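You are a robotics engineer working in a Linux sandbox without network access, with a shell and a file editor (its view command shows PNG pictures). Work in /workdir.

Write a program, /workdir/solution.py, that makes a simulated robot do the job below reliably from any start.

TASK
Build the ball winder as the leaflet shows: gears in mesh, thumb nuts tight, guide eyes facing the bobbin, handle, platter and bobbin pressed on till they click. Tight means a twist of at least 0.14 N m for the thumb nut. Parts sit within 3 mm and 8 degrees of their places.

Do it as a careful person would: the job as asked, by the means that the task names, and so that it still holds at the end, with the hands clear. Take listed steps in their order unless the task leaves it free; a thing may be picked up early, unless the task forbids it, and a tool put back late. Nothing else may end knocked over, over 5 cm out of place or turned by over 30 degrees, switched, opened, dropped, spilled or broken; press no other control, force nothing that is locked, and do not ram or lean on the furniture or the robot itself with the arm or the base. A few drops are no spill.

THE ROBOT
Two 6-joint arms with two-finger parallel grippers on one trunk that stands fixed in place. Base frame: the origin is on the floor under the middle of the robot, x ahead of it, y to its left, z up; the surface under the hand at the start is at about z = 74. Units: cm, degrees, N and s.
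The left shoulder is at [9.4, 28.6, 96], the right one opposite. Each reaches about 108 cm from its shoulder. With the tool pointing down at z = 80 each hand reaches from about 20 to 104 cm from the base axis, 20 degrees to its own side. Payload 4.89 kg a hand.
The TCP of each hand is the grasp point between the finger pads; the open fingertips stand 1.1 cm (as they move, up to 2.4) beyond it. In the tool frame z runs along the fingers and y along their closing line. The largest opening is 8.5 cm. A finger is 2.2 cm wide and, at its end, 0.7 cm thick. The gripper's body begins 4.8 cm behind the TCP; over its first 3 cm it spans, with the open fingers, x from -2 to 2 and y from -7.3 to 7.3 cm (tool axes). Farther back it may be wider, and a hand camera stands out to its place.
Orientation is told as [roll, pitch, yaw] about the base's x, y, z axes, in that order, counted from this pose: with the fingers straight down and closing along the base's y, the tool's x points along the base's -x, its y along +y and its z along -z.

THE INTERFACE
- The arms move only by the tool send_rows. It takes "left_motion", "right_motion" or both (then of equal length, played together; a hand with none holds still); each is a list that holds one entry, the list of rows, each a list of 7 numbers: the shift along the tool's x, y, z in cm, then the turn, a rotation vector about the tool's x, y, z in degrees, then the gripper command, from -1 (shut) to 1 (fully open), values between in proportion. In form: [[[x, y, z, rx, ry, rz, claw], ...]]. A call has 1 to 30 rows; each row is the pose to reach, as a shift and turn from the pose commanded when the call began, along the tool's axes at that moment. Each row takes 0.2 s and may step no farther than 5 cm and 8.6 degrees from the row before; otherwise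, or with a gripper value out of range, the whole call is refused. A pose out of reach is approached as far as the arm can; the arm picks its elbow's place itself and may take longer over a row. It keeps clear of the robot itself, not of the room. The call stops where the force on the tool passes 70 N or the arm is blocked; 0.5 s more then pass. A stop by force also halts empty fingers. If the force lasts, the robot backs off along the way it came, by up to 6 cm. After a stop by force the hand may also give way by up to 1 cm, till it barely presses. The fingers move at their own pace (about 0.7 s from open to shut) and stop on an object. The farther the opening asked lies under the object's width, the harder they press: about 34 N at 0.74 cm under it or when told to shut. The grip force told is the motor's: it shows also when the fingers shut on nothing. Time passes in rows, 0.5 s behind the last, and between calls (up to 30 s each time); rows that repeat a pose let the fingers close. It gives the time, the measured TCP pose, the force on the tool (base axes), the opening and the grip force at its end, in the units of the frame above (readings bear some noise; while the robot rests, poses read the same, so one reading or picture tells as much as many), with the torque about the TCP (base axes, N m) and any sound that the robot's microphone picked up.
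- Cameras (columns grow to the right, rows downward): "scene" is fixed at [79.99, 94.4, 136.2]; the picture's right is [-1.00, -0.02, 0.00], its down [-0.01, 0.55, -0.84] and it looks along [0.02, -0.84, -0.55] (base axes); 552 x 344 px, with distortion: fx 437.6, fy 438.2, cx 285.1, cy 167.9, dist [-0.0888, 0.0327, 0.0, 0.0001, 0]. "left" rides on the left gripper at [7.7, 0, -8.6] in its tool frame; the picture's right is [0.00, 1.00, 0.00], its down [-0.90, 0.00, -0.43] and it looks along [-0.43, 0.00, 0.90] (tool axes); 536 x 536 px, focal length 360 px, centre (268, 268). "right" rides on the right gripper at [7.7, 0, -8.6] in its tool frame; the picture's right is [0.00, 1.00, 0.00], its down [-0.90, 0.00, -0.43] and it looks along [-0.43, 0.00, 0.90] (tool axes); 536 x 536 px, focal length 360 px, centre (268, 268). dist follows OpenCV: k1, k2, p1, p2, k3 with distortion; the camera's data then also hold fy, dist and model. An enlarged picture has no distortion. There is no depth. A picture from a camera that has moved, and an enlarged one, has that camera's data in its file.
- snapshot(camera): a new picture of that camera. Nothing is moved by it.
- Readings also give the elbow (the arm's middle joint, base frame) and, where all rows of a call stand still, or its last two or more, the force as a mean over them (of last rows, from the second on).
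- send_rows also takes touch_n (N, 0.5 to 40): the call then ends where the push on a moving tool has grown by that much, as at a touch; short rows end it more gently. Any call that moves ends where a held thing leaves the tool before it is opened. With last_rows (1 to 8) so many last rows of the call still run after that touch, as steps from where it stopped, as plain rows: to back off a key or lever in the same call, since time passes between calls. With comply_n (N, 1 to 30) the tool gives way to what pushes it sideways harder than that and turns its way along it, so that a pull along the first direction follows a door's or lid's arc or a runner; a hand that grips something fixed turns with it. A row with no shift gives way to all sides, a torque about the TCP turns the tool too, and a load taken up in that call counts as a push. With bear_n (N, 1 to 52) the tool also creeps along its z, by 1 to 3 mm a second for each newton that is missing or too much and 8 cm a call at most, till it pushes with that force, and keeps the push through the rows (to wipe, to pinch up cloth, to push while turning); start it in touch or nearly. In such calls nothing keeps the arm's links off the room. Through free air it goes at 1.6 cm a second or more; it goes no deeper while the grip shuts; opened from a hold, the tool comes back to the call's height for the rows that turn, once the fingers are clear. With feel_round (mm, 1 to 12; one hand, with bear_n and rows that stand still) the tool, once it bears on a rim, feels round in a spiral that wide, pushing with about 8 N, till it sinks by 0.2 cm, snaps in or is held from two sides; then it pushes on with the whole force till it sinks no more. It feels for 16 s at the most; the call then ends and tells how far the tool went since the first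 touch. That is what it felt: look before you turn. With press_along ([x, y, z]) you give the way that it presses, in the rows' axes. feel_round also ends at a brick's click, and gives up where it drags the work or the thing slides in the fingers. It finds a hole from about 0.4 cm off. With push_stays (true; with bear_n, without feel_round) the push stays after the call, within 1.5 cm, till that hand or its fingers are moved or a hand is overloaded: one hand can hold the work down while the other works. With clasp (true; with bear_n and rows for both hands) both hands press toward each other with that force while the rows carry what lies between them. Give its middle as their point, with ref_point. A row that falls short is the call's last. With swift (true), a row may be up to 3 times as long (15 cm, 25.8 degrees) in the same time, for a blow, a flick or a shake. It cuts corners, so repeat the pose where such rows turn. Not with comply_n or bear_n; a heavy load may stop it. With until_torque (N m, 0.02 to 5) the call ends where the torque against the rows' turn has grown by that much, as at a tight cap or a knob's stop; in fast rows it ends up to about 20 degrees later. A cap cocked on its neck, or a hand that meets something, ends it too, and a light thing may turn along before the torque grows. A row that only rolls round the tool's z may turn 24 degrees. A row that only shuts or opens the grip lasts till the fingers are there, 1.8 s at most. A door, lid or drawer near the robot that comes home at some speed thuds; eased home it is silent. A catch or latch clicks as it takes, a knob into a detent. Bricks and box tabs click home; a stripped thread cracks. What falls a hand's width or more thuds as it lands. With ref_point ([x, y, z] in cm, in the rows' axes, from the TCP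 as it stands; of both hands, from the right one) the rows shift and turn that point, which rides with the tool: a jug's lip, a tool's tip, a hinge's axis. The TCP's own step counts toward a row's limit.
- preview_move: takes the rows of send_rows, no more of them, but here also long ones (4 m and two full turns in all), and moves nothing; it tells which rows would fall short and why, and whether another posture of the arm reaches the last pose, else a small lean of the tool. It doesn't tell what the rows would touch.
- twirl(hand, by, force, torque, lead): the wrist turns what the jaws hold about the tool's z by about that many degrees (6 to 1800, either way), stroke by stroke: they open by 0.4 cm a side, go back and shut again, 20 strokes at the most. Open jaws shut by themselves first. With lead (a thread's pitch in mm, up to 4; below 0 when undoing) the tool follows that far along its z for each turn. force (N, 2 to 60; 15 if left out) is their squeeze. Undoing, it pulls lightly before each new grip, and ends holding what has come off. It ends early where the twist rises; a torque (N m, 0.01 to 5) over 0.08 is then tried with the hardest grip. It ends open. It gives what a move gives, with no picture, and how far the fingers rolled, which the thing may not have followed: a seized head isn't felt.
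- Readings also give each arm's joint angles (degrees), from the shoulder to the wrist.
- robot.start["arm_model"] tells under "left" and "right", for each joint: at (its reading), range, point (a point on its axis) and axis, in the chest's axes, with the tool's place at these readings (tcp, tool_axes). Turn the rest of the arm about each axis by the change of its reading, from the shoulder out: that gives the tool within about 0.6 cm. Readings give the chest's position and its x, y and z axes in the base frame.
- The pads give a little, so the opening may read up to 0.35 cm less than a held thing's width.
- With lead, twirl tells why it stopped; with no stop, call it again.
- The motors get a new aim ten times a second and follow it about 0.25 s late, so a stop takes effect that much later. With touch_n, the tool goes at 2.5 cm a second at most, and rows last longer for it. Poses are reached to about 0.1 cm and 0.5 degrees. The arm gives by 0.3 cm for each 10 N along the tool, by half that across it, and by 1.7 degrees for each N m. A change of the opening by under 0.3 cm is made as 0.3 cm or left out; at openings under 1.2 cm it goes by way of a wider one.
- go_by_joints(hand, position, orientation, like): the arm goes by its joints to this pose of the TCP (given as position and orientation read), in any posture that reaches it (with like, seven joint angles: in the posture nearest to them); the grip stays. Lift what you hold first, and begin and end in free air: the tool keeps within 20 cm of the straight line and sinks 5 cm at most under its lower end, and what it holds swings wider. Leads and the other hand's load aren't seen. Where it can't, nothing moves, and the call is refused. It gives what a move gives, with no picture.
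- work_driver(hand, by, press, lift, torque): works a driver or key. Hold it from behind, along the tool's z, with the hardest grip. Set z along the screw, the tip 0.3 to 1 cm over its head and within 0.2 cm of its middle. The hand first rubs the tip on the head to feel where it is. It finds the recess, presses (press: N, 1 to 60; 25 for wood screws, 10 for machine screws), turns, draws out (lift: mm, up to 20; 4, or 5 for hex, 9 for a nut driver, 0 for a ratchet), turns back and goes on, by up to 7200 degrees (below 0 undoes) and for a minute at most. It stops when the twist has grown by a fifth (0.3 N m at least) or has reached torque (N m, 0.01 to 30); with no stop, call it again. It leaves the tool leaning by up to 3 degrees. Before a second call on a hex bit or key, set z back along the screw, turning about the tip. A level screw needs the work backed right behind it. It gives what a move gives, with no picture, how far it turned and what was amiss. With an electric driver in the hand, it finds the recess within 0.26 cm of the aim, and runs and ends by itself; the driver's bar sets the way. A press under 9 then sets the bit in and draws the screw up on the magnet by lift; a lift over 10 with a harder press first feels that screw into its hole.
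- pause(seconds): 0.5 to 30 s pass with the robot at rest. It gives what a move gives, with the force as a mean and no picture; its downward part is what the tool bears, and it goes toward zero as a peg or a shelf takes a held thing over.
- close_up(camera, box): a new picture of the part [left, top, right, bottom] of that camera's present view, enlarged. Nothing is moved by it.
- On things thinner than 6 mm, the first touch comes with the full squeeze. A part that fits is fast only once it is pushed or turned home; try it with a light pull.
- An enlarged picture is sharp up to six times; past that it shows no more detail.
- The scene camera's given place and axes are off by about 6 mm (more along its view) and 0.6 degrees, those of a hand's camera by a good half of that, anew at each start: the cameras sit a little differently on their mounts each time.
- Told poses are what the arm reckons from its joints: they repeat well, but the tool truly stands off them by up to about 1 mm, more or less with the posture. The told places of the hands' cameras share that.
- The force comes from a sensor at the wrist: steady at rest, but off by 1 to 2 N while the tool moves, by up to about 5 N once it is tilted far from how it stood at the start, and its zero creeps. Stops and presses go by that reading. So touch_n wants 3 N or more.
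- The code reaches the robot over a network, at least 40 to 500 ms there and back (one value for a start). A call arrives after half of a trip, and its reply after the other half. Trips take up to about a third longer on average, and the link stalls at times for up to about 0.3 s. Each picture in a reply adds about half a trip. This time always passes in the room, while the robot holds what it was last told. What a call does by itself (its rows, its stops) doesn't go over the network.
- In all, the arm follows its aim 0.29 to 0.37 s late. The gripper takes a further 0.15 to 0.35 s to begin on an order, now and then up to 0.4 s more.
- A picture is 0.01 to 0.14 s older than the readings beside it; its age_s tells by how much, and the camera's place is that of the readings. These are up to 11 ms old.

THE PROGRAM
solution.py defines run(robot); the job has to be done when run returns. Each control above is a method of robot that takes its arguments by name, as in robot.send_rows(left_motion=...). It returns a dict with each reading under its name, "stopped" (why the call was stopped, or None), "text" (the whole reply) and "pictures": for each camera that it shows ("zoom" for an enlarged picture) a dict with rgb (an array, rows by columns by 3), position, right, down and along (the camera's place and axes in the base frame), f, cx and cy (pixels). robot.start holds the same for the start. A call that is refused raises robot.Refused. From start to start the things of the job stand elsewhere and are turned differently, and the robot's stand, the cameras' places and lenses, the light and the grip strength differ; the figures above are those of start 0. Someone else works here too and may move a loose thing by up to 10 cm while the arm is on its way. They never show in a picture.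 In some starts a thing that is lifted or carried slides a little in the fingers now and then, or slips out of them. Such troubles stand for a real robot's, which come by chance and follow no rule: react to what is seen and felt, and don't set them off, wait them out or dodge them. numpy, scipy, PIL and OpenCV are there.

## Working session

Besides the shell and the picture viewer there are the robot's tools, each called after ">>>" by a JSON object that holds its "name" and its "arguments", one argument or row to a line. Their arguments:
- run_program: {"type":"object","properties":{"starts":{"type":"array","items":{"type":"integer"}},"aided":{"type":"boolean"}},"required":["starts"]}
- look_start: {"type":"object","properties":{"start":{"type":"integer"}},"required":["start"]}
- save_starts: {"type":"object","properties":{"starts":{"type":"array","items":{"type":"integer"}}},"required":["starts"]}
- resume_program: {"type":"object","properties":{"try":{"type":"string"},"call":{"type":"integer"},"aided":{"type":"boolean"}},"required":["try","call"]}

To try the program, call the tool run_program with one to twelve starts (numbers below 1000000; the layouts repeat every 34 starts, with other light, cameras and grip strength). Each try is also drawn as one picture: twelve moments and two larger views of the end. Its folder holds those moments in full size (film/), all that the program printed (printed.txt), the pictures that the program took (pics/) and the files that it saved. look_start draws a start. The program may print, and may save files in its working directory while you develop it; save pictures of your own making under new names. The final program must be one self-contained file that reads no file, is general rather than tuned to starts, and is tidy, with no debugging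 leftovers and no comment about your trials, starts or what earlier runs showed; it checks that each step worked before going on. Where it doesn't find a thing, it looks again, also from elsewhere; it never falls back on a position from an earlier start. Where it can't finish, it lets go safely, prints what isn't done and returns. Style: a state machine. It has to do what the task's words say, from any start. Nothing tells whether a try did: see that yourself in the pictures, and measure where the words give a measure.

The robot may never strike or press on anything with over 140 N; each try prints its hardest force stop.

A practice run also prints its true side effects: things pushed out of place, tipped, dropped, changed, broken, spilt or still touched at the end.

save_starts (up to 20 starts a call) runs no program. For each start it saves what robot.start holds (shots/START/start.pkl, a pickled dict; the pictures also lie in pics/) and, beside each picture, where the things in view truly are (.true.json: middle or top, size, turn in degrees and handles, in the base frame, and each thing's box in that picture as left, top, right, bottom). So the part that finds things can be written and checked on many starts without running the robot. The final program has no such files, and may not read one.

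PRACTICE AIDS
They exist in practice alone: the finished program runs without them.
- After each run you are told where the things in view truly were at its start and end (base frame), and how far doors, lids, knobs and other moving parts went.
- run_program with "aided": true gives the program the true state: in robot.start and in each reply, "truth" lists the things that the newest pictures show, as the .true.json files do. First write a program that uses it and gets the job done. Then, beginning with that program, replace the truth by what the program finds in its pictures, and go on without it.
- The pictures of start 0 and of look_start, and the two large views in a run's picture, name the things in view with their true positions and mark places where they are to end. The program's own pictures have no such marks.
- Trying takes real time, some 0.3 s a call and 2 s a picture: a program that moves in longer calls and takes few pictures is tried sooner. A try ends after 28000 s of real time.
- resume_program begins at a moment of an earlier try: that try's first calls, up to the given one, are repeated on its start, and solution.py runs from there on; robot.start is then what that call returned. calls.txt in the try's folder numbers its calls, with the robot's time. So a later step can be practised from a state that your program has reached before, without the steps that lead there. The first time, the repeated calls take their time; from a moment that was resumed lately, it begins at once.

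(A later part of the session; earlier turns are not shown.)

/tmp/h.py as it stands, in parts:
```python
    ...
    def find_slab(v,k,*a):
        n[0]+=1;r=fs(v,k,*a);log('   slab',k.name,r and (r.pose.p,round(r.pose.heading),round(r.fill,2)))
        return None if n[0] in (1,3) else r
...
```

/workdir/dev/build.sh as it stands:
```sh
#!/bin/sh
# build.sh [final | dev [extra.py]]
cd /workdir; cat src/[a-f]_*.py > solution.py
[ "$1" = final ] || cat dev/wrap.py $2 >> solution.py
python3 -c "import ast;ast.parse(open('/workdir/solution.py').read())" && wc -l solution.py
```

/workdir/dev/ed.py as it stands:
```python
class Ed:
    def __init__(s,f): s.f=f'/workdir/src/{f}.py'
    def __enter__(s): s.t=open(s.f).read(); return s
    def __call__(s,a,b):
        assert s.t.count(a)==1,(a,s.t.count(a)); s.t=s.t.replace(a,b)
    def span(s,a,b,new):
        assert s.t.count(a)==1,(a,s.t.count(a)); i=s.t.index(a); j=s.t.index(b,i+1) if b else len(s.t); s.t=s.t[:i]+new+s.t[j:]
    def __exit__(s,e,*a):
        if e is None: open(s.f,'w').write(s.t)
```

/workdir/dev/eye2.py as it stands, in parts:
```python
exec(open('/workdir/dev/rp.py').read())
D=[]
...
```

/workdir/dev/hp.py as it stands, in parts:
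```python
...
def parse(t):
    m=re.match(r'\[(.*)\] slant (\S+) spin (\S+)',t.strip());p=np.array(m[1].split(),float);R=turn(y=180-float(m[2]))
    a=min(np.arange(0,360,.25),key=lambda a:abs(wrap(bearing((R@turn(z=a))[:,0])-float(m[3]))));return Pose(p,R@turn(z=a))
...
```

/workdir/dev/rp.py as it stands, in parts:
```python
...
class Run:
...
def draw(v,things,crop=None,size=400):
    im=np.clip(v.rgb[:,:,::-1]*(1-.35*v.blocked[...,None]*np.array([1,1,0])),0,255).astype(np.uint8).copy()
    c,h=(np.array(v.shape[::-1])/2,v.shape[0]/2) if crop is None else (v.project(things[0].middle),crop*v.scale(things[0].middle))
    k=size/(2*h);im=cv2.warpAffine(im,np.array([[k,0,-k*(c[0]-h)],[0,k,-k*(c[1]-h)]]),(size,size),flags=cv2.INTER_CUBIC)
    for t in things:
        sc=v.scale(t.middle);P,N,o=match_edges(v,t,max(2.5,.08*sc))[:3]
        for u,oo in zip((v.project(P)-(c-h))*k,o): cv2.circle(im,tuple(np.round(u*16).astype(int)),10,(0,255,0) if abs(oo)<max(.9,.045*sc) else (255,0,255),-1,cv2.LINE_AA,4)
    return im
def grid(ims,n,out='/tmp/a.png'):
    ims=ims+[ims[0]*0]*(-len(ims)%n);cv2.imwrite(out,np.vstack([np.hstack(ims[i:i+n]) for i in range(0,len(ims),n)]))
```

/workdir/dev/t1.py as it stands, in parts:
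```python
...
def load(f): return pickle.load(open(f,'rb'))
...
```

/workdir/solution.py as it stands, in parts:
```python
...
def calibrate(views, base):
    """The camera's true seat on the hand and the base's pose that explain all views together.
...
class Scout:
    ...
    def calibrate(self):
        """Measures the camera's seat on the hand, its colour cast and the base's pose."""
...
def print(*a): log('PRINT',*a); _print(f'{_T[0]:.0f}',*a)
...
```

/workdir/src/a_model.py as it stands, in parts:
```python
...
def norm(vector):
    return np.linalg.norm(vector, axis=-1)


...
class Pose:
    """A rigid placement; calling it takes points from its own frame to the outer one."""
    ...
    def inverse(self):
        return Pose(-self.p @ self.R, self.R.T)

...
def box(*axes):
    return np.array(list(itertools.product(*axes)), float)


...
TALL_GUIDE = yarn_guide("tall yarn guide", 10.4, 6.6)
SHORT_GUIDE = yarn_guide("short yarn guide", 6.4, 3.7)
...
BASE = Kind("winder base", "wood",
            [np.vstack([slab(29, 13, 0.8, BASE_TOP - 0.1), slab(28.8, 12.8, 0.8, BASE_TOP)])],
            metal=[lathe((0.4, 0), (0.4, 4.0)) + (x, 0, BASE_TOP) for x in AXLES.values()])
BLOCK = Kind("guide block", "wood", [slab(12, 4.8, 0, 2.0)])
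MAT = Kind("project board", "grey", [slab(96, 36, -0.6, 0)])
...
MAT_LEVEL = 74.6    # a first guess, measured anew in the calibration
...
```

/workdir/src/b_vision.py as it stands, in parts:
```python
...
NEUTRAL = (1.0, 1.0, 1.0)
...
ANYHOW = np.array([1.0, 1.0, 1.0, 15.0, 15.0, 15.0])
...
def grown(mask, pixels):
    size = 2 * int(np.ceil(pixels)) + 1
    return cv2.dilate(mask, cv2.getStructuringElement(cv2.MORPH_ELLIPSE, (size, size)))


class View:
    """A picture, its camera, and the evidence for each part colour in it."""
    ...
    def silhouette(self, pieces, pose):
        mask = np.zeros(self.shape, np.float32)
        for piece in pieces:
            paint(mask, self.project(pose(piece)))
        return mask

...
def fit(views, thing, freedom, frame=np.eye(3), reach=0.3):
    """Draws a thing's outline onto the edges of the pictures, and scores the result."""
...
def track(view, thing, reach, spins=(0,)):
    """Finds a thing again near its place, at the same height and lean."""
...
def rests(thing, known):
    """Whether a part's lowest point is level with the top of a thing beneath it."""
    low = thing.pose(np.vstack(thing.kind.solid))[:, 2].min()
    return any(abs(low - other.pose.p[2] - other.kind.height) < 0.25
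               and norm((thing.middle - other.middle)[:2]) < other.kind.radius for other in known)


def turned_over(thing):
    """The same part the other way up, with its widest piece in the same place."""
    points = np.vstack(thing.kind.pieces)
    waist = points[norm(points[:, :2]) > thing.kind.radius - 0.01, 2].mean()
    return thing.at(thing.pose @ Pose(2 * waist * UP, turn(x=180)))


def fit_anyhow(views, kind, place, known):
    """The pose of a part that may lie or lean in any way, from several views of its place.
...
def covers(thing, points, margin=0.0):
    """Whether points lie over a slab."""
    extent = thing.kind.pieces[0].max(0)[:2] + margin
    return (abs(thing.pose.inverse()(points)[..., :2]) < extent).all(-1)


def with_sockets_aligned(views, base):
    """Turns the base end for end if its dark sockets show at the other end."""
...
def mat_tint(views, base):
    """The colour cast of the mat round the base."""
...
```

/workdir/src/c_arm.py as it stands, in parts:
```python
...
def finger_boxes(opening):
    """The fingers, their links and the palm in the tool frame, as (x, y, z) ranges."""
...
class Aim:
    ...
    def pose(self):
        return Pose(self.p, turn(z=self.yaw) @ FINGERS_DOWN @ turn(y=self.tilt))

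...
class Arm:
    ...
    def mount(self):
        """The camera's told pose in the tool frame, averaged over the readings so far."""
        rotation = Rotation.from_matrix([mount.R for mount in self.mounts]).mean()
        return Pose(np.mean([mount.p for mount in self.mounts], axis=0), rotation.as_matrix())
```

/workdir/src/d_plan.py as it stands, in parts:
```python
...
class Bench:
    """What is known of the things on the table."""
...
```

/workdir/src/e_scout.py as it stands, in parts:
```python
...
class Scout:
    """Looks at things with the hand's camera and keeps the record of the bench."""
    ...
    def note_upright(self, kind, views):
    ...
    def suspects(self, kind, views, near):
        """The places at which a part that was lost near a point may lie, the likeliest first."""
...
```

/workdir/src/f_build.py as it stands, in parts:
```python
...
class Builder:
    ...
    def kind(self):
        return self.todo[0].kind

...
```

```bash
cd /workdir && cat > /tmp/e.py <<'EOF'
exec(open('/workdir/dev/ed.py').read())
with Ed('f_build') as e:
    e('''        self.scout.calibrate()
''','''        self.scout.calibrate()
        self.setbacks = 0
''')
EOF
python3 /tmp/e.py; dev/build.sh final
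for d in runs/020*; do echo -n "$(basename $d) snaps=$(grep -c snap\' $d/log.txt)/$(grep -c 'heard' $d/log.txt) tight=$(grep twirl $d/log.txt | grep -c 'stopped.*torque') | "; done; echo; grep -h -E "twirl|until_torque|heard" runs/020_start301/log.txt | cut -c1-300
python3 - <<'EOF'
import ast,re
t=open('/workdir/solution.py').read();T=ast.parse(t);names=set()
for n in ast.walk(T):
    if isinstance(n,(ast.FunctionDef,ast.ClassDef)): names.add(n.name)
    elif isinstance(n,ast.Name) and isinstance(n.ctx,ast.Store): names.add(n.id)
    elif isinstance(n,ast.Attribute) and isinstance(n.ctx,ast.Store): names.add(n.attr)
    elif isinstance(n,ast.alias): names.add(n.asname or n.name)
print('once:',[n for n in names if len(re.findall(r'\b'+re.escape(n)+r'\b',t))<2])
for f in ast.walk(T):
    if isinstance(f,ast.FunctionDef):
        st={n.id for n in ast.walk(f) if isinstance(n,ast.Name) and isinstance(n.ctx,ast.Store)}|{a.arg for a in f.args.args}
        ld={n.id for n in ast.walk(f) if isinstance(n,ast.Name) and isinstance(n.ctx,ast.Load)}
        if st-ld-{'_','self'}: print(f.name,st-ld-{'_','self'})
print('long',[i for i,l in enumerate(t.split('\n'),1) if len(l)>100], re.findall(r'open\(|truth|pickle|_hook|log\(',t))
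EOF
```

```text
1845 solution.py
020_start300 snaps=3/3 tight=2 | 020_start301 snaps=3/3 tight=2 | 020_start302 snaps=3/3 tight=2 | 020_start303 snaps=3/3 tight=2 | 020_start304 snaps=3/3 tight=2 | 020_start305 snaps=3/3 tight=2 | 020_start306 snaps=3/3 tight=2 | 020_start307 snaps=3/3 tight=2 | 020_start308 snaps=3/3 tight=2 | 020_start309 snaps=3/4 tight=2 | 020_start310 snaps=3/3 tight=2 | 020_start311 snaps=3/3 tight=2 | 
 235.5      #153 send_rows {'until_torque': 0.2, 'bear_n': 4.0} [89.73, 17.5, 83.94] F [-0.3, 0.5, 4.2] w 2.6 []
 304.6      #157 twirl {'by': 1800, 'force': 20, 'torque': 0.2, 'lead': 1.25} [89.73, 17.54, 83.78] F [0.4, -0.8, 0.2] w 3.88 ['fingers rolled: 950.0']
 370.4      #159 twirl {'by': 1800, 'force': 20, 'torque': 0.2, 'lead': 1.25} [89.68, 17.55, 83.29] F [0.1, -0.6, 0.0] w 3.88 ['fingers rolled: 900.0']
 409.0      #161 twirl {'by': 1800, 'force': 20, 'torque': 0.2, 'lead': 1.25} [89.77, 17.56, 83.37] F [0.3, -0.5, -0.2] w 3.91 ['fingers rolled: 225.0', 'stopped: the twist at the wrist rose to the torque asked for']
 437.0      #180 send_rows {'until_torque': 0.2, 'bear_n': 4.0} [84.37, 12.19, 83.91] F [-0.4, 0.6, 4.2] w 2.6 []
 508.8      #184 twirl {'by': 1800, 'force': 20, 'torque': 0.2, 'lead': 1.25} [84.37, 12.17, 83.79] F [-0.3, 0.0, -0.3] w 3.88 ['fingers rolled: 990.0']
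 574.9      #186 twirl {'by': 1800, 'force': 20, 'torque': 0.2, 'lead': 1.25} [84.42, 12.19, 83.33] F [-0.2, -0.6, -0.6] w 3.88 ['fingers rolled: 900.0']
 611.4      #188 twirl {'by': 1800, 'force': 20, 'torque': 0.2, 'lead': 1.25} [84.38, 12.16, 83.38] F [0.3, -0.4, -0.1] w 3.91 ['fingers rolled: 181.0', 'stopped: the twist at the wrist rose to the torque asked for']
 637.9      #206 send_rows {'bear_n': 26.0} [81.24, 8.89, 85.4] F [-3.8, 0.4, 26.3] w 2.56 ['heard: snap']
 667.7      #226 send_rows {'bear_n': 26.0} [90.7, 19.84, 84.13] F [4.1, 0.7, 25.3] w 1.77 ['heard: snap']
 700.5      #245 send_rows {'bear_n': 26.0} [81.23, 8.9, 89.29] F [-0.6, 0.1, 24.2] w 3.4 ['heard: snap']
once: ['approach', 'inspect', 'settle', 'grasp', 'let_go', 'set_down', 'withdraw', 'screw', 'carry', '__post_init__', '__call__', '__matmul__', 'find_base', 'recover']
long [] []
```

>>> {"name": "run_program", "arguments": {
  "starts": [312,313,314,315,316,317,318,319,320,321,322,323]
}}

```text
start 312: the program ran to its end; ended at 786 s after 297 calls; force stops 0; side effects: none; picture: runs/023_start312/film.png
truly, at the start (base frame, cm): winder base middle [84.2, 11.9, 78.0], turned -135.0 degrees; thrust collar middle [83.5, 31.0, 75.0], turned -135.0 degrees; thrust collar middle [79.3, 26.8, 75.0], turned -135.0 degrees; thrust collar middle [75.0, 22.5, 75.0], turned -135.0 degrees; crank gear middle [105.4, 27.5, 75.8], turned -135.0 degrees; idler gear middle [94.1, 36.0, 75.7], turned -135.0 degrees; spindle pinion middle [101.9, 42.3, 77.2], turned -135.0 degrees; short yarn guide middle [68.3, -8.2, 79.1], turned -135.0 degrees; tall yarn guide middle [63.4, -13.2, 81.1], turned -135.0 degrees; thumb nut middle [70.1, 17.6, 75.3], turned -135.0 degrees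; thumb nut middle [65.5, 13.0, 75.3], turned -135.0 degrees; crank handle middle [113.2, 36.7, 77.3], turned -135.0 degrees; bobbin platter middle [59.1, 3.1, 76.0], turned -135.0 degrees; winder bobbin middle [51.7, -5.0, 78.7], turned -135.0 degrees; guide block middle [65.8, -10.7, 75.6], turned -135.0 degrees; grey project board middle [82.1, 14.1, 74.3], turned -135.0 degrees
truly, at the end (base frame, cm): winder base middle [84.2, 12.0, 78.0], turned -135.0 degrees; crank gear middle [89.7, 17.5, 79.4], turned -136.0 degrees; idler gear middle [84.4, 12.2, 79.3], turned -124.0 degrees; spindle pinion middle [81.2, 8.9, 80.8], turned -136.0 degrees; short yarn guide middle [73.2, 5.8, 79.9], turned -135.0 degrees; tall yarn guide middle [78.0, 1.0, 81.9], turned -135.0 degrees; thumb nut middle [89.7, 17.5, 81.2], turned -125.0 degrees; thumb nut middle [84.4, 12.1, 81.2], turned -128.0 degrees; crank handle middle [92.1, 19.7, 81.9], turned -131.0 degrees; bobbin platter middle [81.2, 8.9, 83.9], turned -140.0 degrees; winder bobbin middle [81.2, 8.9, 87.0], turned -132.0 degrees
The ball winder is built.

start 313: the program ran to its end; ended at 857 s after 300 calls; force stops 0; side effects: none; picture: runs/023_start313/film.png
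truly, at the start (base frame, cm): winder base middle [84.4, 11.4, 78.0], turned -135.0 degrees; thrust collar middle [83.6, 30.5, 75.0], turned -135.0 degrees; thrust collar middle [79.3, 26.2, 75.0], turned -135.0 degrees; thrust collar middle [75.1, 22.0, 75.0], turned -135.0 degrees; crank gear middle [105.5, 27.0, 75.8], turned -135.0 degrees; idler gear middle [94.2, 35.5, 75.7], turned -135.0 degrees; spindle pinion middle [101.9, 41.9, 77.2], turned -135.0 degrees; short yarn guide middle [68.5, -8.8, 79.1], turned -135.0 degrees; tall yarn guide middle [63.6, -13.8, 81.1], turned -135.0 degrees; thumb nut middle [70.2, 17.0, 75.3], turned -135.0 degrees; thumb nut middle [65.6, 12.4, 75.3], turned -135.0 degrees; crank handle middle [113.2, 36.3, 77.3], turned -135.0 degrees; bobbin platter middle [59.3, 2.5, 76.0], turned -135.0 degrees; winder bobbin middle [51.9, -5.7, 78.7], turned -135.0 degrees; guide block middle [66.1, -11.3, 75.6], turned -135.0 degrees; winder leaflet middle [98.0, -14.1, 87.3], turned -133.0 degrees
truly, at the end (base frame, cm): winder base middle [84.3, 11.4, 78.0], turned -135.0 degrees; crank gear middle [89.8, 17.0, 79.4], turned -135.0 degrees; idler gear middle [84.4, 11.6, 79.3], turned -125.0 degrees; spindle pinion middle [81.3, 8.3, 80.8], turned -134.0 degrees; short yarn guide middle [73.3, 5.1, 79.9], turned -135.0 degrees; tall yarn guide middle [78.2, 0.3, 81.9], turned -135.0 degrees; thumb nut middle [89.8, 17.0, 81.2], turned -128.0 degrees; thumb nut middle [84.5, 11.6, 81.2], turned -129.0 degrees; crank handle middle [92.1, 19.3, 81.9], turned -131.0 degrees; bobbin platter middle [81.3, 8.3, 83.9], turned -139.0 degrees; winder bobbin middle [81.3, 8.3, 87.0], turned -131.0 degrees
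The ball winder is built.

start 314: the program ran to its end; ended at 793 s after 296 calls; force stops 0; side effects: none; picture: runs/023_start314/film.png
truly, at the start (base frame, cm): winder base middle [84.2, 11.9, 78.0], turned -135.0 degrees; thrust collar middle [83.5, 31.0, 75.0], turned -135.0 degrees; thrust collar middle [79.3, 26.8, 75.0], turned -135.0 degrees; thrust collar middle [75.0, 22.5, 75.0], turned -135.0 degrees; crank gear middle [105.4, 27.5, 75.8], turned -135.0 degrees; idler gear middle [94.1, 36.0, 75.7], turned -135.0 degrees; spindle pinion middle [101.9, 42.3, 77.2], turned -135.0 degrees; short yarn guide middle [68.3, -8.2, 79.1], turned -135.0 degrees; tall yarn guide middle [63.4, -13.2, 81.1], turned -135.0 degrees; thumb nut middle [70.1, 17.6, 75.3], turned -135.0 degrees; thumb nut middle [65.5, 13.0, 75.3], turned -135.0 degrees; crank handle middle [113.2, 36.7, 77.3], turned -135.0 degrees; bobbin platter middle [59.1, 3.1, 76.0], turned -135.0 degrees; winder bobbin middle [51.7, -5.0, 78.7], turned -135.0 degrees; guide block middle [65.8, -10.7, 75.6], turned -135.0 degrees
truly, at the end (base frame, cm): winder base middle [84.2, 12.0, 78.0], turned -135.0 degrees; crank gear middle [89.7, 17.5, 79.4], turned -138.0 degrees; idler gear middle [84.3, 12.1, 79.3], turned -122.0 degrees; spindle pinion middle [81.2, 8.9, 80.8], turned -135.0 degrees; short yarn guide middle [73.2, 5.7, 79.9], turned -135.0 degrees; tall yarn guide middle [78.0, 0.9, 81.9], turned -135.0 degrees; thumb nut middle [89.7, 17.5, 81.2], turned -126.0 degrees; thumb nut middle [84.4, 12.1, 81.2], turned -113.0 degrees; crank handle middle [92.1, 19.7, 81.9], turned -131.0 degrees; bobbin platter middle [81.2, 8.9, 83.9], turned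 -140.0 degrees; winder bobbin middle [81.2, 8.9, 87.0], turned -131.0 degrees
The ball winder is built.

start 315: the program ran to its end; ended at 859 s after 330 calls; force stops 0; side effects: none; picture: runs/023_start315/film.png
truly, at the start (base frame, cm): winder base middle [84.2, 11.9, 78.0], turned -135.0 degrees; thrust collar middle [83.5, 31.0, 75.0], turned -135.0 degrees; thrust collar middle [79.3, 26.8, 75.0], turned -135.0 degrees; thrust collar middle [75.0, 22.5, 75.0], turned -135.0 degrees; crank gear middle [105.4, 27.5, 75.8], turned -135.0 degrees; idler gear middle [94.1, 36.0, 75.7], turned -135.0 degrees; spindle pinion middle [101.9, 42.3, 77.2], turned -135.0 degrees; short yarn guide middle [68.3, -8.2, 79.1], turned -135.0 degrees; tall yarn guide middle [63.4, -13.2, 81.1], turned -135.0 degrees; thumb nut middle [70.1, 17.6, 75.3], turned -135.0 degrees; thumb nut middle [65.5, 13.0, 75.3], turned -135.0 degrees; crank handle middle [113.2, 36.7, 77.3], turned -135.0 degrees; bobbin platter middle [59.1, 3.1, 76.0], turned -135.0 degrees; winder bobbin middle [51.7, -5.0, 78.7], turned -135.0 degrees; guide block middle [65.8, -10.7, 75.6], turned -135.0 degrees; grey project board middle [82.1, 14.1, 74.3], turned -135.0 degrees
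truly, at the end (base frame, cm): winder base middle [84.2, 12.0, 78.0], turned -135.0 degrees; crank gear middle [89.7, 17.5, 79.4], turned -137.0 degrees; idler gear middle [84.3, 12.1, 79.3], turned -124.0 degrees; spindle pinion middle [81.1, 8.9, 80.8], turned -105.0 degrees; short yarn guide middle [73.2, 5.7, 79.9], turned -135.0 degrees; tall yarn guide middle [78.0, 0.9, 81.9], turned -135.0 degrees; thumb nut middle [89.7, 17.5, 81.2], turned -122.0 degrees; thumb nut middle [84.4, 12.1, 81.2], turned -134.0 degrees; crank handle middle [92.1, 19.7, 81.9], turned -132.0 degrees; bobbin platter middle [81.1, 8.9, 83.9], turned -140.0 degrees; winder bobbin middle [81.1, 8.9, 87.0], turned -134.0 degrees
APPROACH (thrust collar): it is no longer where it was
The ball winder is built.

start 316: the program ran to its end; ended at 842 s after 318 calls; force stops 0; side effects: none; picture: runs/023_start316/film.png
truly, at the start (base frame, cm): winder base middle [84.2, 11.9, 78.0], turned -135.0 degrees; thrust collar middle [83.5, 31.0, 75.0], turned -135.0 degrees; thrust collar middle [79.3, 26.8, 75.0], turned -135.0 degrees; thrust collar middle [75.0, 22.5, 75.0], turned -135.0 degrees; crank gear middle [105.4, 27.5, 75.8], turned -135.0 degrees; idler gear middle [94.1, 36.0, 75.7], turned -135.0 degrees; spindle pinion middle [101.9, 42.3, 77.2], turned -135.0 degrees; short yarn guide middle [68.3, -8.2, 79.1], turned -135.0 degrees; tall yarn guide middle [63.4, -13.2, 81.1], turned -135.0 degrees; thumb nut middle [70.1, 17.6, 75.3], turned -135.0 degrees; thumb nut middle [65.5, 13.0, 75.3], turned -135.0 degrees; crank handle middle [113.2, 36.7, 77.3], turned -135.0 degrees; bobbin platter middle [59.1, 3.1, 76.0], turned -135.0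 degrees; winder bobbin middle [51.7, -5.0, 78.7], turned -135.0 degrees; guide block middle [65.8, -10.7, 75.6], turned -135.0 degrees; grey project board middle [82.1, 14.1, 74.3], turned -135.0 degrees
truly, at the end (base frame, cm): winder base middle [84.2, 12.0, 78.0], turned -135.0 degrees; crank gear middle [89.7, 17.5, 79.4], turned -136.0 degrees; idler gear middle [84.3, 12.1, 79.3], turned -125.0 degrees; spindle pinion middle [81.1, 8.9, 80.8], turned -134.0 degrees; short yarn guide middle [73.2, 5.7, 79.9], turned -135.0 degrees; tall yarn guide middle [78.0, 0.9, 81.9], turned -135.0 degrees; thumb nut middle [89.7, 17.5, 81.2], turned -126.0 degrees; thumb nut middle [84.4, 12.1, 81.2], turned -133.0 degrees; crank handle middle [92.1, 19.8, 81.9], turned -132.0 degrees; bobbin platter middle [81.1, 8.9, 83.9], turned -140.0 degrees; winder bobbin middle [81.1, 8.9, 87.0], turned -132.0 degrees
APPROACH (crank gear): it is no longer where it was
The ball winder is built.

start 317: the program ran to its end; ended at 786 s after 297 calls; force stops 0; side effects: none; picture: runs/023_start317/film.png
truly, at the start (base frame, cm): winder base middle [84.0, 11.8, 78.0], turned -135.0 degrees; thrust collar middle [83.2, 30.9, 75.0], turned -135.0 degrees; thrust collar middle [79.0, 26.6, 75.0], turned -135.0 degrees; thrust collar middle [74.8, 22.3, 75.0], turned -135.0 degrees; crank gear middle [105.1, 27.5, 75.8], turned -135.0 degrees; idler gear middle [93.7, 35.9, 75.7], turned -135.0 degrees; spindle pinion middle [101.5, 42.3, 77.2], turned -135.0 degrees; short yarn guide middle [68.3, -8.5, 79.1], turned -135.0 degrees; tall yarn guide middle [63.4, -13.5, 81.1], turned -135.0 degrees; thumb nut middle [69.8, 17.3, 75.3],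 turned -135.0 degrees; thumb nut middle [65.3, 12.7, 75.3], turned -135.0 degrees; crank handle middle [112.8, 36.8, 77.3], turned -135.0 degrees; bobbin platter middle [59.0, 2.8, 76.0], turned -135.0 degrees; winder bobbin middle [51.6, -5.4, 78.7], turned -135.0 degrees; guide block middle [65.8, -11.0, 75.6], turned -135.0 degrees
truly, at the end (base frame, cm): winder base middle [84.0, 11.8, 78.0], turned -134.0 degrees; crank gear middle [89.5, 17.4, 79.4], turned -136.0 degrees; idler gear middle [84.2, 12.0, 79.3], turned -124.0 degrees; spindle pinion middle [81.0, 8.7, 80.8], turned 76.0 degrees; short yarn guide middle [73.1, 5.5, 79.9], turned -134.0 degrees; tall yarn guide middle [77.9, 0.7, 81.9], turned -135.0 degrees; thumb nut middle [89.5, 17.4, 81.2], turned -134.0 degrees; thumb nut middle [84.2, 12.0, 81.2], turned -130.0 degrees; crank handle middle [91.8, 19.7, 81.9], turned -131.0 degrees; bobbin platter middle [81.0, 8.7, 83.9], turned -139.0 degrees; winder bobbin middle [81.0, 8.7, 87.0], turned -133.0 degrees
The ball winder is built.

start 318: the program ran to its end; ended at 867 s after 377 calls; force stops 0; side effects: none; picture: runs/023_start318/film.png
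truly, at the start (base frame, cm): winder base middle [84.2, 11.9, 78.0], turned -135.0 degrees; thrust collar middle [83.5, 31.0, 75.0], turned -135.0 degrees; thrust collar middle [79.3, 26.8, 75.0], turned -135.0 degrees; thrust collar middle [75.0, 22.5, 75.0], turned -135.0 degrees; crank gear middle [105.4, 27.5, 75.8], turned -135.0 degrees; idler gear middle [94.1, 36.0, 75.7], turned -135.0 degrees; spindle pinion middle [101.9, 42.3, 77.2], turned -135.0 degrees; short yarn guide middle [68.3, -8.2, 79.1], turned -135.0 degrees; tall yarn guide middle [63.4, -13.2, 81.1], turned -135.0 degrees; thumb nut middle [70.1, 17.6, 75.3], turned -135.0 degrees; thumb nut middle [65.5, 13.0, 75.3], turned -135.0 degrees; crank handle middle [113.2, 36.7, 77.3], turned -135.0 degrees; bobbin platter middle [59.1, 3.1, 76.0], turned -135.0 degrees; winder bobbin middle [51.7, -5.0, 78.7], turned -135.0 degrees; guide block middle [65.8, -10.7, 75.6], turned -135.0 degrees
truly, at the end (base frame, cm): winder base middle [84.2, 12.0, 78.0], turned -135.0 degrees; crank gear middle [89.7, 17.5, 79.4], turned -136.0 degrees; idler gear middle [84.3, 12.1, 79.3], turned -125.0 degrees; spindle pinion middle [81.2, 8.9, 80.8], turned -165.0 degrees; short yarn guide middle [73.2, 5.7, 79.9], turned -135.0 degrees; tall yarn guide middle [78.0, 0.9, 81.9], turned -135.0 degrees; thumb nut middle [89.7, 17.5, 81.2], turned -126.0 degrees; thumb nut middle [84.4, 12.1, 81.2], turned -113.0 degrees; crank handle middle [92.1, 19.7, 81.9], turned -131.0 degrees; bobbin platter middle [81.2, 8.9, 83.9], turned -140.0 degrees; winder bobbin middle [81.2, 8.9, 87.0], turned -135.0 degrees
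APPROACH (thrust collar): it is no longer where it was
CARRY (winder bobbin): it slipped out of the fingers
CARRY (short yarn guide): it slipped out of the fingers
The ball winder is built.

start 319: the program ran to its end; ended at 956 s after 353 calls; force stops 0; side effects: none; picture: runs/023_start319/film.png
truly, at the start (base frame, cm): winder base middle [84.2, 11.9, 78.0], turned -135.0 degrees; thrust collar middle [83.5, 31.0, 75.0], turned -135.0 degrees; thrust collar middle [79.3, 26.8, 75.0], turned -135.0 degrees; thrust collar middle [75.0, 22.5, 75.0], turned -135.0 degrees; crank gear middle [105.4, 27.5, 75.8], turned -135.0 degrees; idler gear middle [94.1, 36.0, 75.7], turned -135.0 degrees; spindle pinion middle [101.9, 42.3, 77.2], turned -135.0 degrees; short yarn guide middle [68.3, -8.2, 79.1], turned -135.0 degrees; tall yarn guide middle [63.4, -13.2, 81.1], turned -135.0 degrees; thumb nut middle [70.1, 17.6, 75.3], turned -135.0 degrees; thumb nut middle [65.5, 13.0, 75.3], turned -135.0 degrees; crank handle middle [113.2, 36.7, 77.3], turned -135.0 degrees; bobbin platter middle [59.1, 3.1, 76.0], turned -135.0 degrees; winder bobbin middle [51.7, -5.0, 78.7], turned -135.0 degrees; guide block middle [65.8, -10.7, 75.6], turned -135.0 degrees; grey project board middle [82.1, 14.1, 74.3], turned -135.0 degrees
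truly, at the end (base frame, cm): winder base middle [84.2, 12.0, 78.0], turned -135.0 degrees; crank gear middle [89.7, 17.5, 79.4], turned -137.0 degrees; idler gear middle [84.3, 12.1, 79.3], turned -125.0 degrees; spindle pinion middle [81.2, 8.9, 80.8], turned -164.0 degrees; short yarn guide middle [73.2, 5.7, 79.9], turned -135.0 degrees; tall yarn guide middle [78.0, 0.9, 81.9], turned -135.0 degrees; thumb nut middle [89.7, 17.5, 81.2], turned -135.0 degrees; thumb nut middle [84.4, 12.1, 81.2], turned -128.0 degrees; crank handle middle [92.1, 19.7, 81.9], turned -133.0 degrees; bobbin platter middle [81.2, 8.9, 83.9], turned -139.0 degrees; winder bobbin middle [81.2, 8.9, 87.0], turned -133.0 degrees
CARRY (thrust collar): it slipped out of the fingers
GRASP (idler gear): it is no longer where it was
The ball winder is built.

start 320: the program ran to its end; ended at 810 s after 321 calls; force stops 0; side effects: none; picture: runs/023_start320/film.png
truly, at the start (base frame, cm): winder base middle [84.2, 11.9, 78.0], turned -135.0 degrees; thrust collar middle [83.5, 31.0, 75.0], turned -135.0 degrees; thrust collar middle [79.3, 26.8, 75.0], turned -135.0 degrees; thrust collar middle [75.0, 22.5, 75.0], turned -135.0 degrees; crank gear middle [105.4, 27.5, 75.8], turned -135.0 degrees; idler gear middle [94.1, 36.0, 75.7], turned -135.0 degrees; spindle pinion middle [101.9, 42.3, 77.2], turned -135.0 degrees; short yarn guide middle [68.3, -8.2, 79.1], turned -135.0 degrees; tall yarn guide middle [63.4, -13.2, 81.1], turned -135.0 degrees; thumb nut middle [70.1, 17.6, 75.3], turned -135.0 degrees; thumb nut middle [65.5, 13.0, 75.3], turned -135.0 degrees; crank handle middle [113.2, 36.7, 77.3], turned -135.0 degrees; bobbin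 platter middle [59.1, 3.1, 76.0], turned -135.0 degrees; winder bobbin middle [51.7, -5.0, 78.7], turned -135.0 degrees; guide block middle [65.8, -10.7, 75.6], turned -135.0 degrees; grey project board middle [82.1, 14.1, 74.3], turned -135.0 degrees
truly, at the end (base frame, cm): winder base middle [84.2, 12.0, 78.0], turned -135.0 degrees; crank gear middle [89.7, 17.5, 79.4], turned -136.0 degrees; idler gear middle [84.3, 12.1, 79.3], turned -125.0 degrees; spindle pinion middle [81.1, 8.9, 80.8], turned -135.0 degrees; short yarn guide middle [73.2, 5.7, 79.9], turned -135.0 degrees; tall yarn guide middle [78.0, 0.9, 81.9], turned -135.0 degrees; thumb nut middle [89.7, 17.5, 81.2], turned -99.0 degrees; thumb nut middle [84.4, 12.1, 81.2], turned -128.0 degrees; crank handle middle [92.0, 19.8, 81.9], turned -134.0 degrees; bobbin platter middle [81.1, 8.9, 83.9], turned -140.0 degrees; winder bobbin middle [81.1, 8.9, 87.0], turned -131.0 degrees
APPROACH (thumb nut): it is no longer where it was
The ball winder is built.

start 321: the program ran to its end; ended at 819 s after 329 calls; force stops 0; side effects: none; picture: runs/023_start321/film.png
truly, at the start (base frame, cm): winder base middle [84.2, 11.9, 78.0], turned -135.0 degrees; thrust collar middle [83.5, 31.0, 75.0], turned -135.0 degrees; thrust collar middle [79.3, 26.8, 75.0], turned -135.0 degrees; thrust collar middle [75.0, 22.5, 75.0], turned -135.0 degrees; crank gear middle [105.4, 27.5, 75.8], turned -135.0 degrees; idler gear middle [94.1, 36.0, 75.7], turned -135.0 degrees; spindle pinion middle [101.9, 42.3, 77.2], turned -135.0 degrees; short yarn guide middle [68.3, -8.2, 79.1], turned -135.0 degrees; tall yarn guide middle [63.4, -13.2, 81.1], turned -135.0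 degrees; thumb nut middle [70.1, 17.6, 75.3], turned -135.0 degrees; thumb nut middle [65.5, 13.0, 75.3], turned -135.0 degrees; crank handle middle [113.2, 36.7, 77.3], turned -135.0 degrees; bobbin platter middle [59.1, 3.1, 76.0], turned -135.0 degrees; winder bobbin middle [51.7, -5.0, 78.7], turned -135.0 degrees; guide block middle [65.8, -10.7, 75.6], turned -135.0 degrees
truly, at the end (base frame, cm): winder base middle [84.2, 12.0, 78.0], turned -135.0 degrees; crank gear middle [89.7, 17.5, 79.4], turned -138.0 degrees; idler gear middle [84.3, 12.2, 79.3], turned -123.0 degrees; spindle pinion middle [81.2, 8.9, 80.8], turned -136.0 degrees; short yarn guide middle [73.2, 5.8, 79.9], turned -135.0 degrees; tall yarn guide middle [78.0, 0.9, 81.9], turned -135.0 degrees; thumb nut middle [89.7, 17.5, 81.2], turned -124.0 degrees; thumb nut middle [84.4, 12.2, 81.2], turned -129.0 degrees; crank handle middle [92.1, 19.7, 81.9], turned -133.0 degrees; bobbin platter middle [81.2, 8.9, 83.9], turned -141.0 degrees; winder bobbin middle [81.2, 8.9, 87.0], turned -132.0 degrees
APPROACH (thrust collar): it is no longer where it was
The ball winder is built.

start 322: the program ran to its end; ended at 923 s after 329 calls; force stops 0; side effects: none; picture: runs/023_start322/film.png
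truly, at the start (base frame, cm): winder base middle [83.4, 10.1, 78.0], turned -135.0 degrees; thrust collar middle [82.7, 29.2, 75.0], turned -135.0 degrees; thrust collar middle [78.4, 24.9, 75.0], turned -135.0 degrees; thrust collar middle [74.2, 20.7, 75.0], turned -135.0 degrees; crank gear middle [104.6, 25.7, 75.8], turned -135.0 degrees; idler gear middle [93.3, 34.1, 75.7], turned -135.0 degrees; spindle pinion middle [101.0, 40.5, 77.2], turned -135.0 degrees; short yarn guide middle [67.5, -10.1, 79.1], turned -135.0 degrees; tall yarn guide middle [62.6, -15.1, 81.1], turned -135.0 degrees; thumb nut middle [69.3, 15.7, 75.3], turned -135.0 degrees; thumb nut middle [64.7, 11.1, 75.3], turned -135.0 degrees; crank handle middle [112.4, 34.9, 77.3], turned -135.0 degrees; bobbin platter middle [58.3, 1.2, 76.0], turned -135.0 degrees; winder bobbin middle [50.9, -6.9, 78.7], turned -135.0 degrees; guide block middle [65.1, -12.6, 75.6], turned -135.0 degrees; grey project board middle [81.3, 12.2, 74.3], turned -135.0 degrees
truly, at the end (base frame, cm): winder base middle [83.4, 10.2, 78.0], turned -135.0 degrees; crank gear middle [88.9, 15.7, 79.4], turned -137.0 degrees; idler gear middle [83.5, 10.3, 79.3], turned -124.0 degrees; spindle pinion middle [80.4, 7.1, 80.8], turned 46.0 degrees; short yarn guide middle [72.4, 3.9, 79.9], turned -135.0 degrees; tall yarn guide middle [77.3, -0.9, 81.9], turned -135.0 degrees; thumb nut middle [88.9, 15.7, 81.2], turned -143.0 degrees; thumb nut middle [83.6, 10.3, 81.2], turned -129.0 degrees; crank handle middle [91.3, 17.9, 81.9], turned -132.0 degrees; bobbin platter middle [80.4, 7.1, 83.9], turned -139.0 degrees; winder bobbin middle [80.4, 7.1, 87.0], turned -133.0 degrees
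APPROACH (thrust collar): it is no longer where it was
The ball winder is built.

start 323: the program ran to its end; ended at 813 s after 327 calls; force stops 0; side effects: bw tall is still touched; picture: runs/023_start323/film.png
truly, at the start (base frame, cm): winder base middle [84.2, 11.9, 78.0], turned -135.0 degrees; thrust collar middle [83.5, 31.0, 75.0], turned -135.0 degrees; thrust collar middle [79.3, 26.8, 75.0], turned -135.0 degrees; thrust collar middle [75.0, 22.5, 75.0], turned -135.0 degrees; crank gear middle [105.4, 27.5, 75.8], turned -135.0 degrees; idler gear middle [94.1, 36.0, 75.7], turned -135.0 degrees; spindle pinion middle [101.9, 42.3, 77.2], turned -135.0 degrees; short yarn guide middle [68.3, -8.2, 79.1], turned -135.0 degrees; tall yarn guide middle [63.4, -13.2, 81.1], turned -135.0 degrees; thumb nut middle [70.1, 17.6, 75.3], turned -135.0 degrees; thumb nut middle [65.5, 13.0, 75.3], turned -135.0 degrees; crank handle middle [113.2, 36.7, 77.3], turned -135.0 degrees; bobbin platter middle [59.1, 3.1, 76.0], turned -135.0 degrees; winder bobbin middle [51.7, -5.0, 78.7], turned -135.0 degrees; guide block middle [65.8, -10.7, 75.6], turned -135.0 degrees
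truly, at the end (base frame, cm): winder base middle [84.2, 12.0, 78.0], turned -135.0 degrees; crank gear middle [89.7, 17.5, 79.4], turned -135.0 degrees; idler gear middle [84.4, 12.1, 79.3], turned -125.0 degrees; spindle pinion middle [81.1, 8.9, 80.8], turned -135.0 degrees; short yarn guide middle [68.3, -8.2, 79.1], turned -135.0 degrees; tall yarn guide middle [39.6, 47.9, 107.4], turned 0.0 degrees; thumb nut middle [89.7, 17.5, 81.2], turned -133.0 degrees; thumb nut middle [84.4, 12.1, 81.2], turned -129.0 degrees; crank handle middle [92.0, 19.8, 81.9], turned -131.0 degrees; bobbin platter middle [81.1, 8.9, 83.9], turned -140.0 degrees; winder bobbin middle [81.1, 8.9, 87.0], turned -133.0 degrees
CARRY (idler gear): it slipped out of the fingers
APPROACH (tall yarn guide): it is no longer where it was
SET_DOWN (tall yarn guide): there is no place to set it down
SET_DOWN (tall yarn guide): there is no place to set it down
SET_DOWN (tall yarn guide): there is no place to set it down
SET_DOWN (tall yarn guide): there is no place to set it down
SET_DOWN (tall yarn guide): there is no place to set it down
SET_DOWN (tall yarn guide): there is no place to set it down
SET_DOWN (tall yarn guide): there is no place to set it down
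SET_DOWN (tall yarn guide): there is no place to set it down
SET_DOWN (tall yarn guide): there is no place to set it down
SET_DOWN (tall yarn guide): there is no place to set it down
SET_DOWN (tall yarn guide): there is no place to set it down
SET_DOWN (tall yarn guide): there is no place to set it down
LET_GO (tall yarn guide): there is no place to set it down
Not done: the tall yarn guide on its socket.
Not done: the short yarn guide on its socket.
```

```bash
cd /workdir && cp solution.py /tmp/solution_023.py; ls runs/023_start323; tail -62 runs/023_start323/calls.txt | cut -c1-110 | head -50; ls runs/023_start323/pics/*.png | tail -30 | xargs -n1 basename | tr '\n' ' '
cat > /tmp/v.py <<'EOF'
exec(open('/workdir/dev/rp.py').read())
fs=sorted(glob.glob('/workdir/runs/023_start323/pics/*.png'))[-28:-8]
ims=[]
for f in fs:
    im=cv2.resize(cv2.imread(f),(340,340),interpolation=cv2.INTER_AREA);cv2.putText(im,os.path.basename(f)[:8],(5,20),0,.6,(0,255,255),2);ims.append(im)
grid(ims,5)
EOF
python3 /tmp/v.py
```

```text
calls.txt
film
film.png
pics
printed.txt
solution.py
266 712.9 s send_rows
267 716.2 s send_rows
268 716.3 s snapshot
269 718.2 s send_rows
270 720.4 s send_rows
271 723.3 s send_rows
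272 723.5 s snapshot
273 723.8 s close_up
274 725.0 s send_rows
275 728.7 s send_rows
276 731.8 s send_rows
277 734.2 s send_rows
278 735.3 s send_rows
279 736.7 s send_rows
280 738.4 s send_rows
281 738.5 s snapshot
282 738.8 s close_up
283 742.3 s send_rows
284 743.4 s send_rows
285 743.5 s snapshot
286 744.8 s send_rows
287 747.9 s send_rows
288 748.1 s snapshot
289 751.4 s send_rows
290 751.5 s snapshot
291 754.0 s send_rows
292 754.1 s snapshot
293 756.6 s send_rows
294 756.8 s snapshot
295 759.4 s send_rows
296 759.6 s snapshot
297 767.5 s send_rows
298 768.6 s send_rows
299 768.8 s snapshot
300 771.6 s send_rows
301 771.7 s snapshot
302 774.6 s send_rows
303 774.7 s snapshot
304 778.1 s send_rows
305 780.1 s send_rows
306 786.2 s send_rows
307 788.0 s send_rows
308 788.1 s snapshot
309 789.3 s send_rows
310 795.0 s send_rows
311 795.2 s snapshot
312 796.8 s send_rows
313 799.6 s send_rows
314 803.8 s send_rows
315 804.9 s send_rows
303_left.png 304_zoom.png 307_left.png 310_left.png 314_left.png 315_zoom.png 323_left.png 324_zoom.png 327_left.png 330_left.png 333_left.png 335_left.png 337_left.png 339_left.png 342_left.png 344_left.png 346_left.png 351_left.png 355_left.png 360_left.png 361_left.png 362_left.png 363_left.png 364_left.png 365_left.png 366_left.png 367_left.png 368_left.png 369_left.png 370_left.png 
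```

View /tmp/a.png

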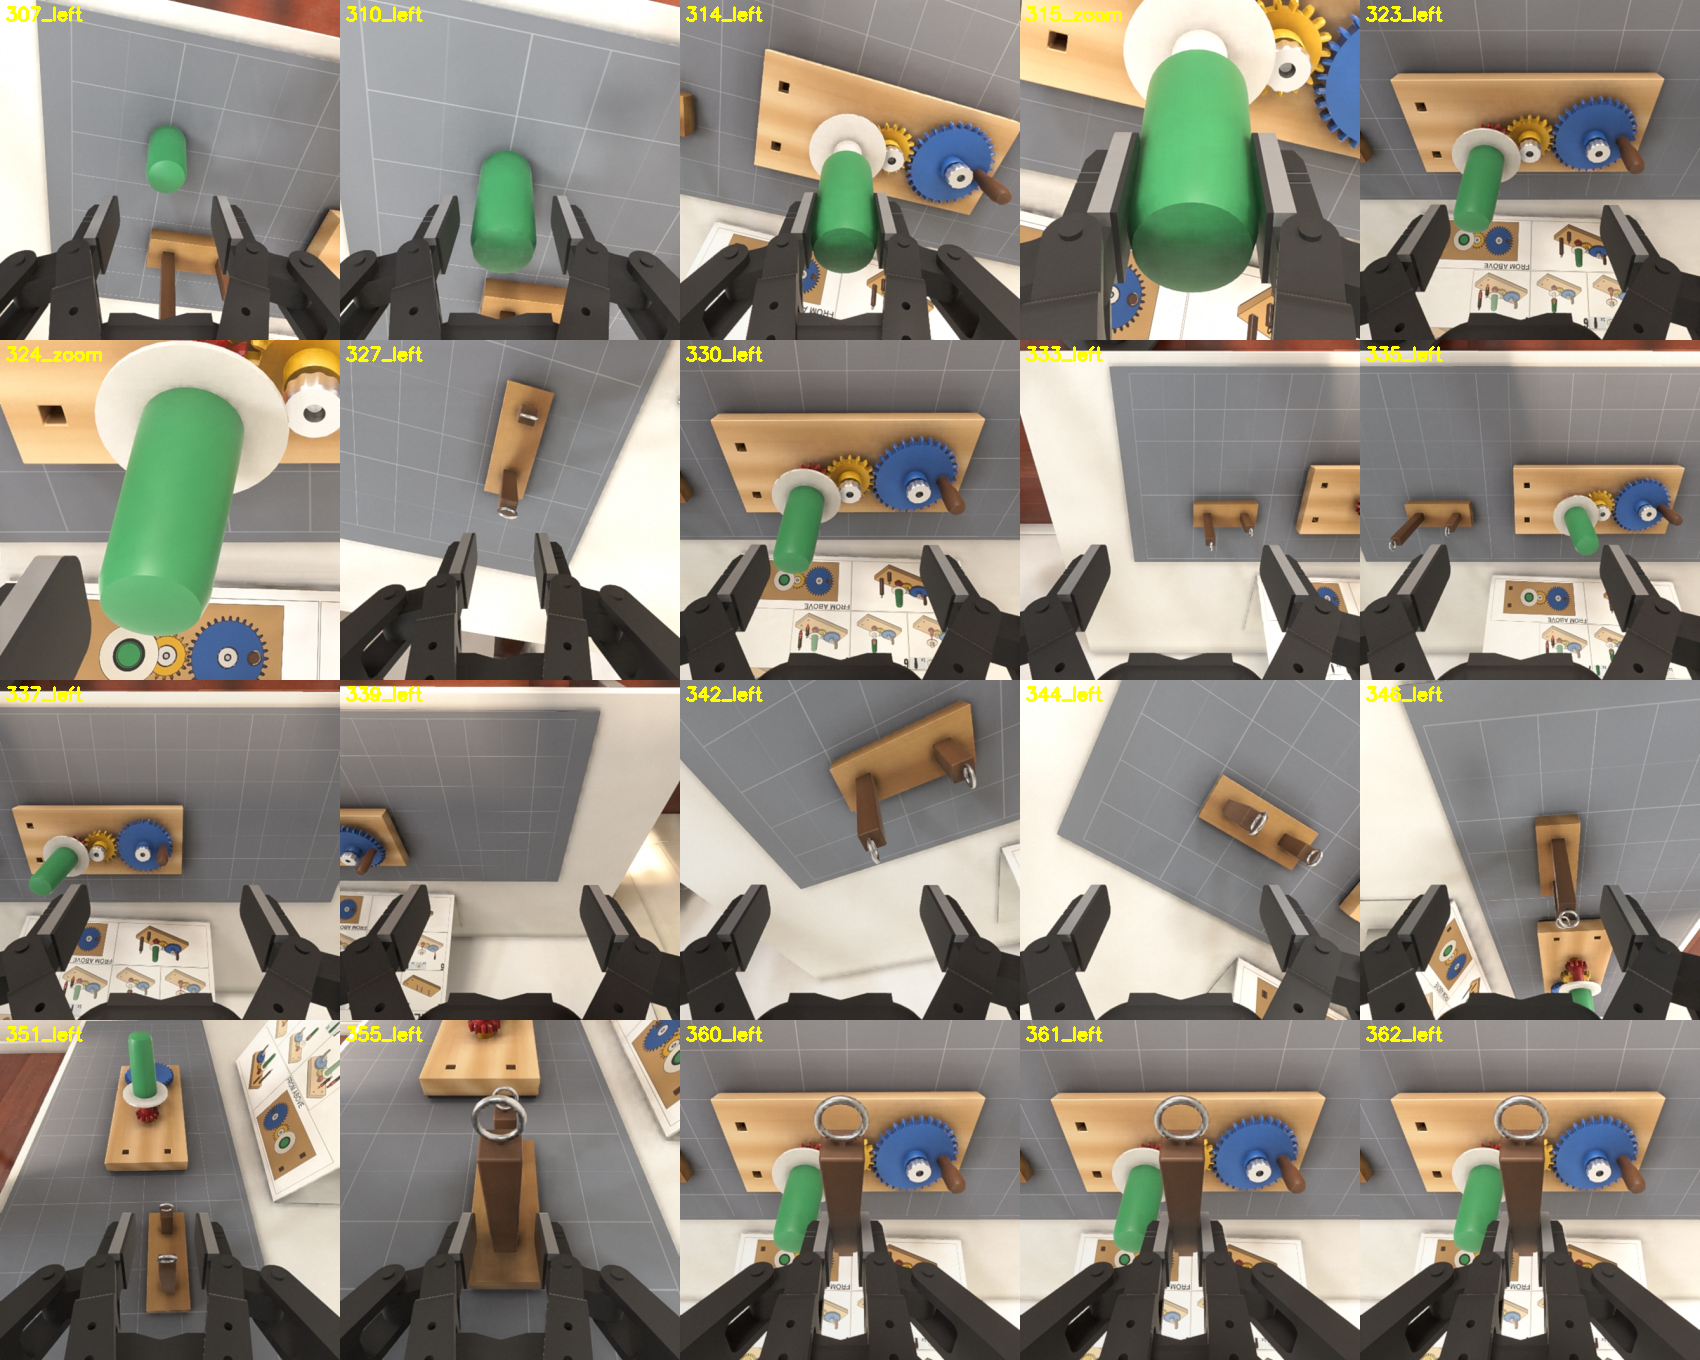

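```bash
cd /workdir && cat runs/023_start323/pics/327_left.json | tr -d ' \n' | cut -c1-500; echo; cat >> dev/rp.py <<'EOF'
class Pics:
    """replay of a final-build run from its pictures alone"""
    def __init__(s,d):
        s.d=glob.glob(f'/workdir/runs/{d}')[0];s.mount=Run('020_start301').arm.mount;s.correction,s.tint=Pose(),NEUTRAL
        s.files={int(os.path.basename(f).split('_')[0]):f for f in glob.glob(s.d+'/pics/*.png') if '/000_' not in f};s.idx=sorted(s.files)
        V=[s.view(i) for i in s.idx[:5]];s.correction,b,m=calibrate(V,find_slab(V,BASE,MAT_LEVEL));s.tint=mat_tint(V,b);s.base=with_sockets_aligned(V,b)
    def view(s,i,w=8.5):
        j=json.load(open(s.files[i][:-3]+'json'));j=j.get('camera',j) if isinstance(j.get('camera'),dict) else j;j['rgb']=cv2.imread(s.files[i])[:,:,::-1]
        v=View(j,s.tint,s.correction);v.tool=v.told@s.mount.inverse();v.blocked=grown(v.silhouette([box(*r) for r in finger_boxes(w)],v.tool),2);return v
EOF
cat > /tmp/v.py <<'EOF'
exec(open('/workdir/dev/rp.py').read())
r=Pics('023_start323');B=Bench(r.base)
th=lambda t:f'{t.kind.name} {t.pose.p} mid {t.middle} h{t.pose.heading:.1f} l{t.pose.lean:.1f} sunk {t.sunk} e{t.edges:.2f} f{t.fill:.2f} sure {t.sure}'
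class P: arm=None;bench=B
S=Scout(P)
for ids in (r.idx[5:9],(333,335,337,339)):
    V=[r.view(i) for i in ids];B.loose=[]
    B.mat=find_slab(V,MAT,B.level,lambda m:norm(m-B.site.p)<18);B.block=find_slab(V,BLOCK,B.level,lambda m:covers(B.mat,m,4)&~covers(B.base,m,2.2))
    S.note_upright(TALL_GUIDE,V);print([th(t) for t in B.loose]);t=track(r.view(327,3.5),B.loose[0],2.0);print('  follow',th(t))
ims=[draw(r.view(327,3.5),[t],5)]
B.loose=[];S.note_upright(SHORT_GUIDE,V);print([th(t) for t in B.loose])
sus=S.suspects(TALL_GUIDE,V,t.pose.p);print(sus)
W=[r.view(i) for i in (342,344,346)];t=fit_anyhow(W,TALL_GUIDE,sus[0],B.things);print(th(t),rests(t,B.things));u=fit(W,turned_over(t),ANYHOW);print(th(u),rests(u,B.things))
grid(ims+[draw(v,[t],7) for v in W],4)
EOF
python3 /tmp/v.py
```

```text
{"position":[67.2,-6.56,101.87],"right":[0.857,-0.5152,0.0004],"down":[-0.466,-0.7747,0.4273],"along":[-0.2198,-0.3664,-0.9042],"f":360.5,"cx":268.0,"cy":268.0,"age_s":0.038}

['tall yarn guide [ 63.3  -13.22  75.01] mid [ 63.3  -13.22  81.01] h47.5 l0.0 sunk True e0.88 f0.71 sure True']
  follow tall yarn guide [ 63.33 -13.19  75.01] mid [ 63.33 -13.19  81.01] h44.6 l0.0 sunk True e0.88 f0.65 sure True
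['tall yarn guide [ 63.27 -13.19  75.01] mid [ 63.27 -13.19  81.01] h47.2 l0.0 sunk True e0.91 f0.72 sure True']
  follow tall yarn guide [ 63.33 -13.19  75.01] mid [ 63.33 -13.19  81.01] h44.6 l0.0 sunk True e0.88 f0.65 sure True
['short yarn guide [68.25 -8.29 75.01] mid [68.25 -8.29 79.01] h43.4 l0.0 sunk True e0.83 f0.64 sure True']
[array([ 63.16, -17.81,  76.11]), array([92.75, 10.62, 76.11]), array([94.21, 17.26, 76.11]), array([80.28,  9.12, 76.11]), array([48.97, 10.35, 76.11]), array([63.18, 24.51, 76.11]), array([ 27.37, -11.17,  76.11]), array([77.15, 38.52, 76.11]), array([88.47, 51.02, 76.11]), array([103.72,  66.27,  76.11])]
tall yarn guide [ 63.34 -13.21  86.88] mid [ 63.35 -13.23  80.88] h-46.6 l179.8 sunk False e0.72 f0.64 sure True True
tall yarn guide [ 63.37 -13.24  74.86] mid [ 63.34 -13.22  80.85] h-45.8 l0.3 sunk False e0.79 f0.71 sure True True
```

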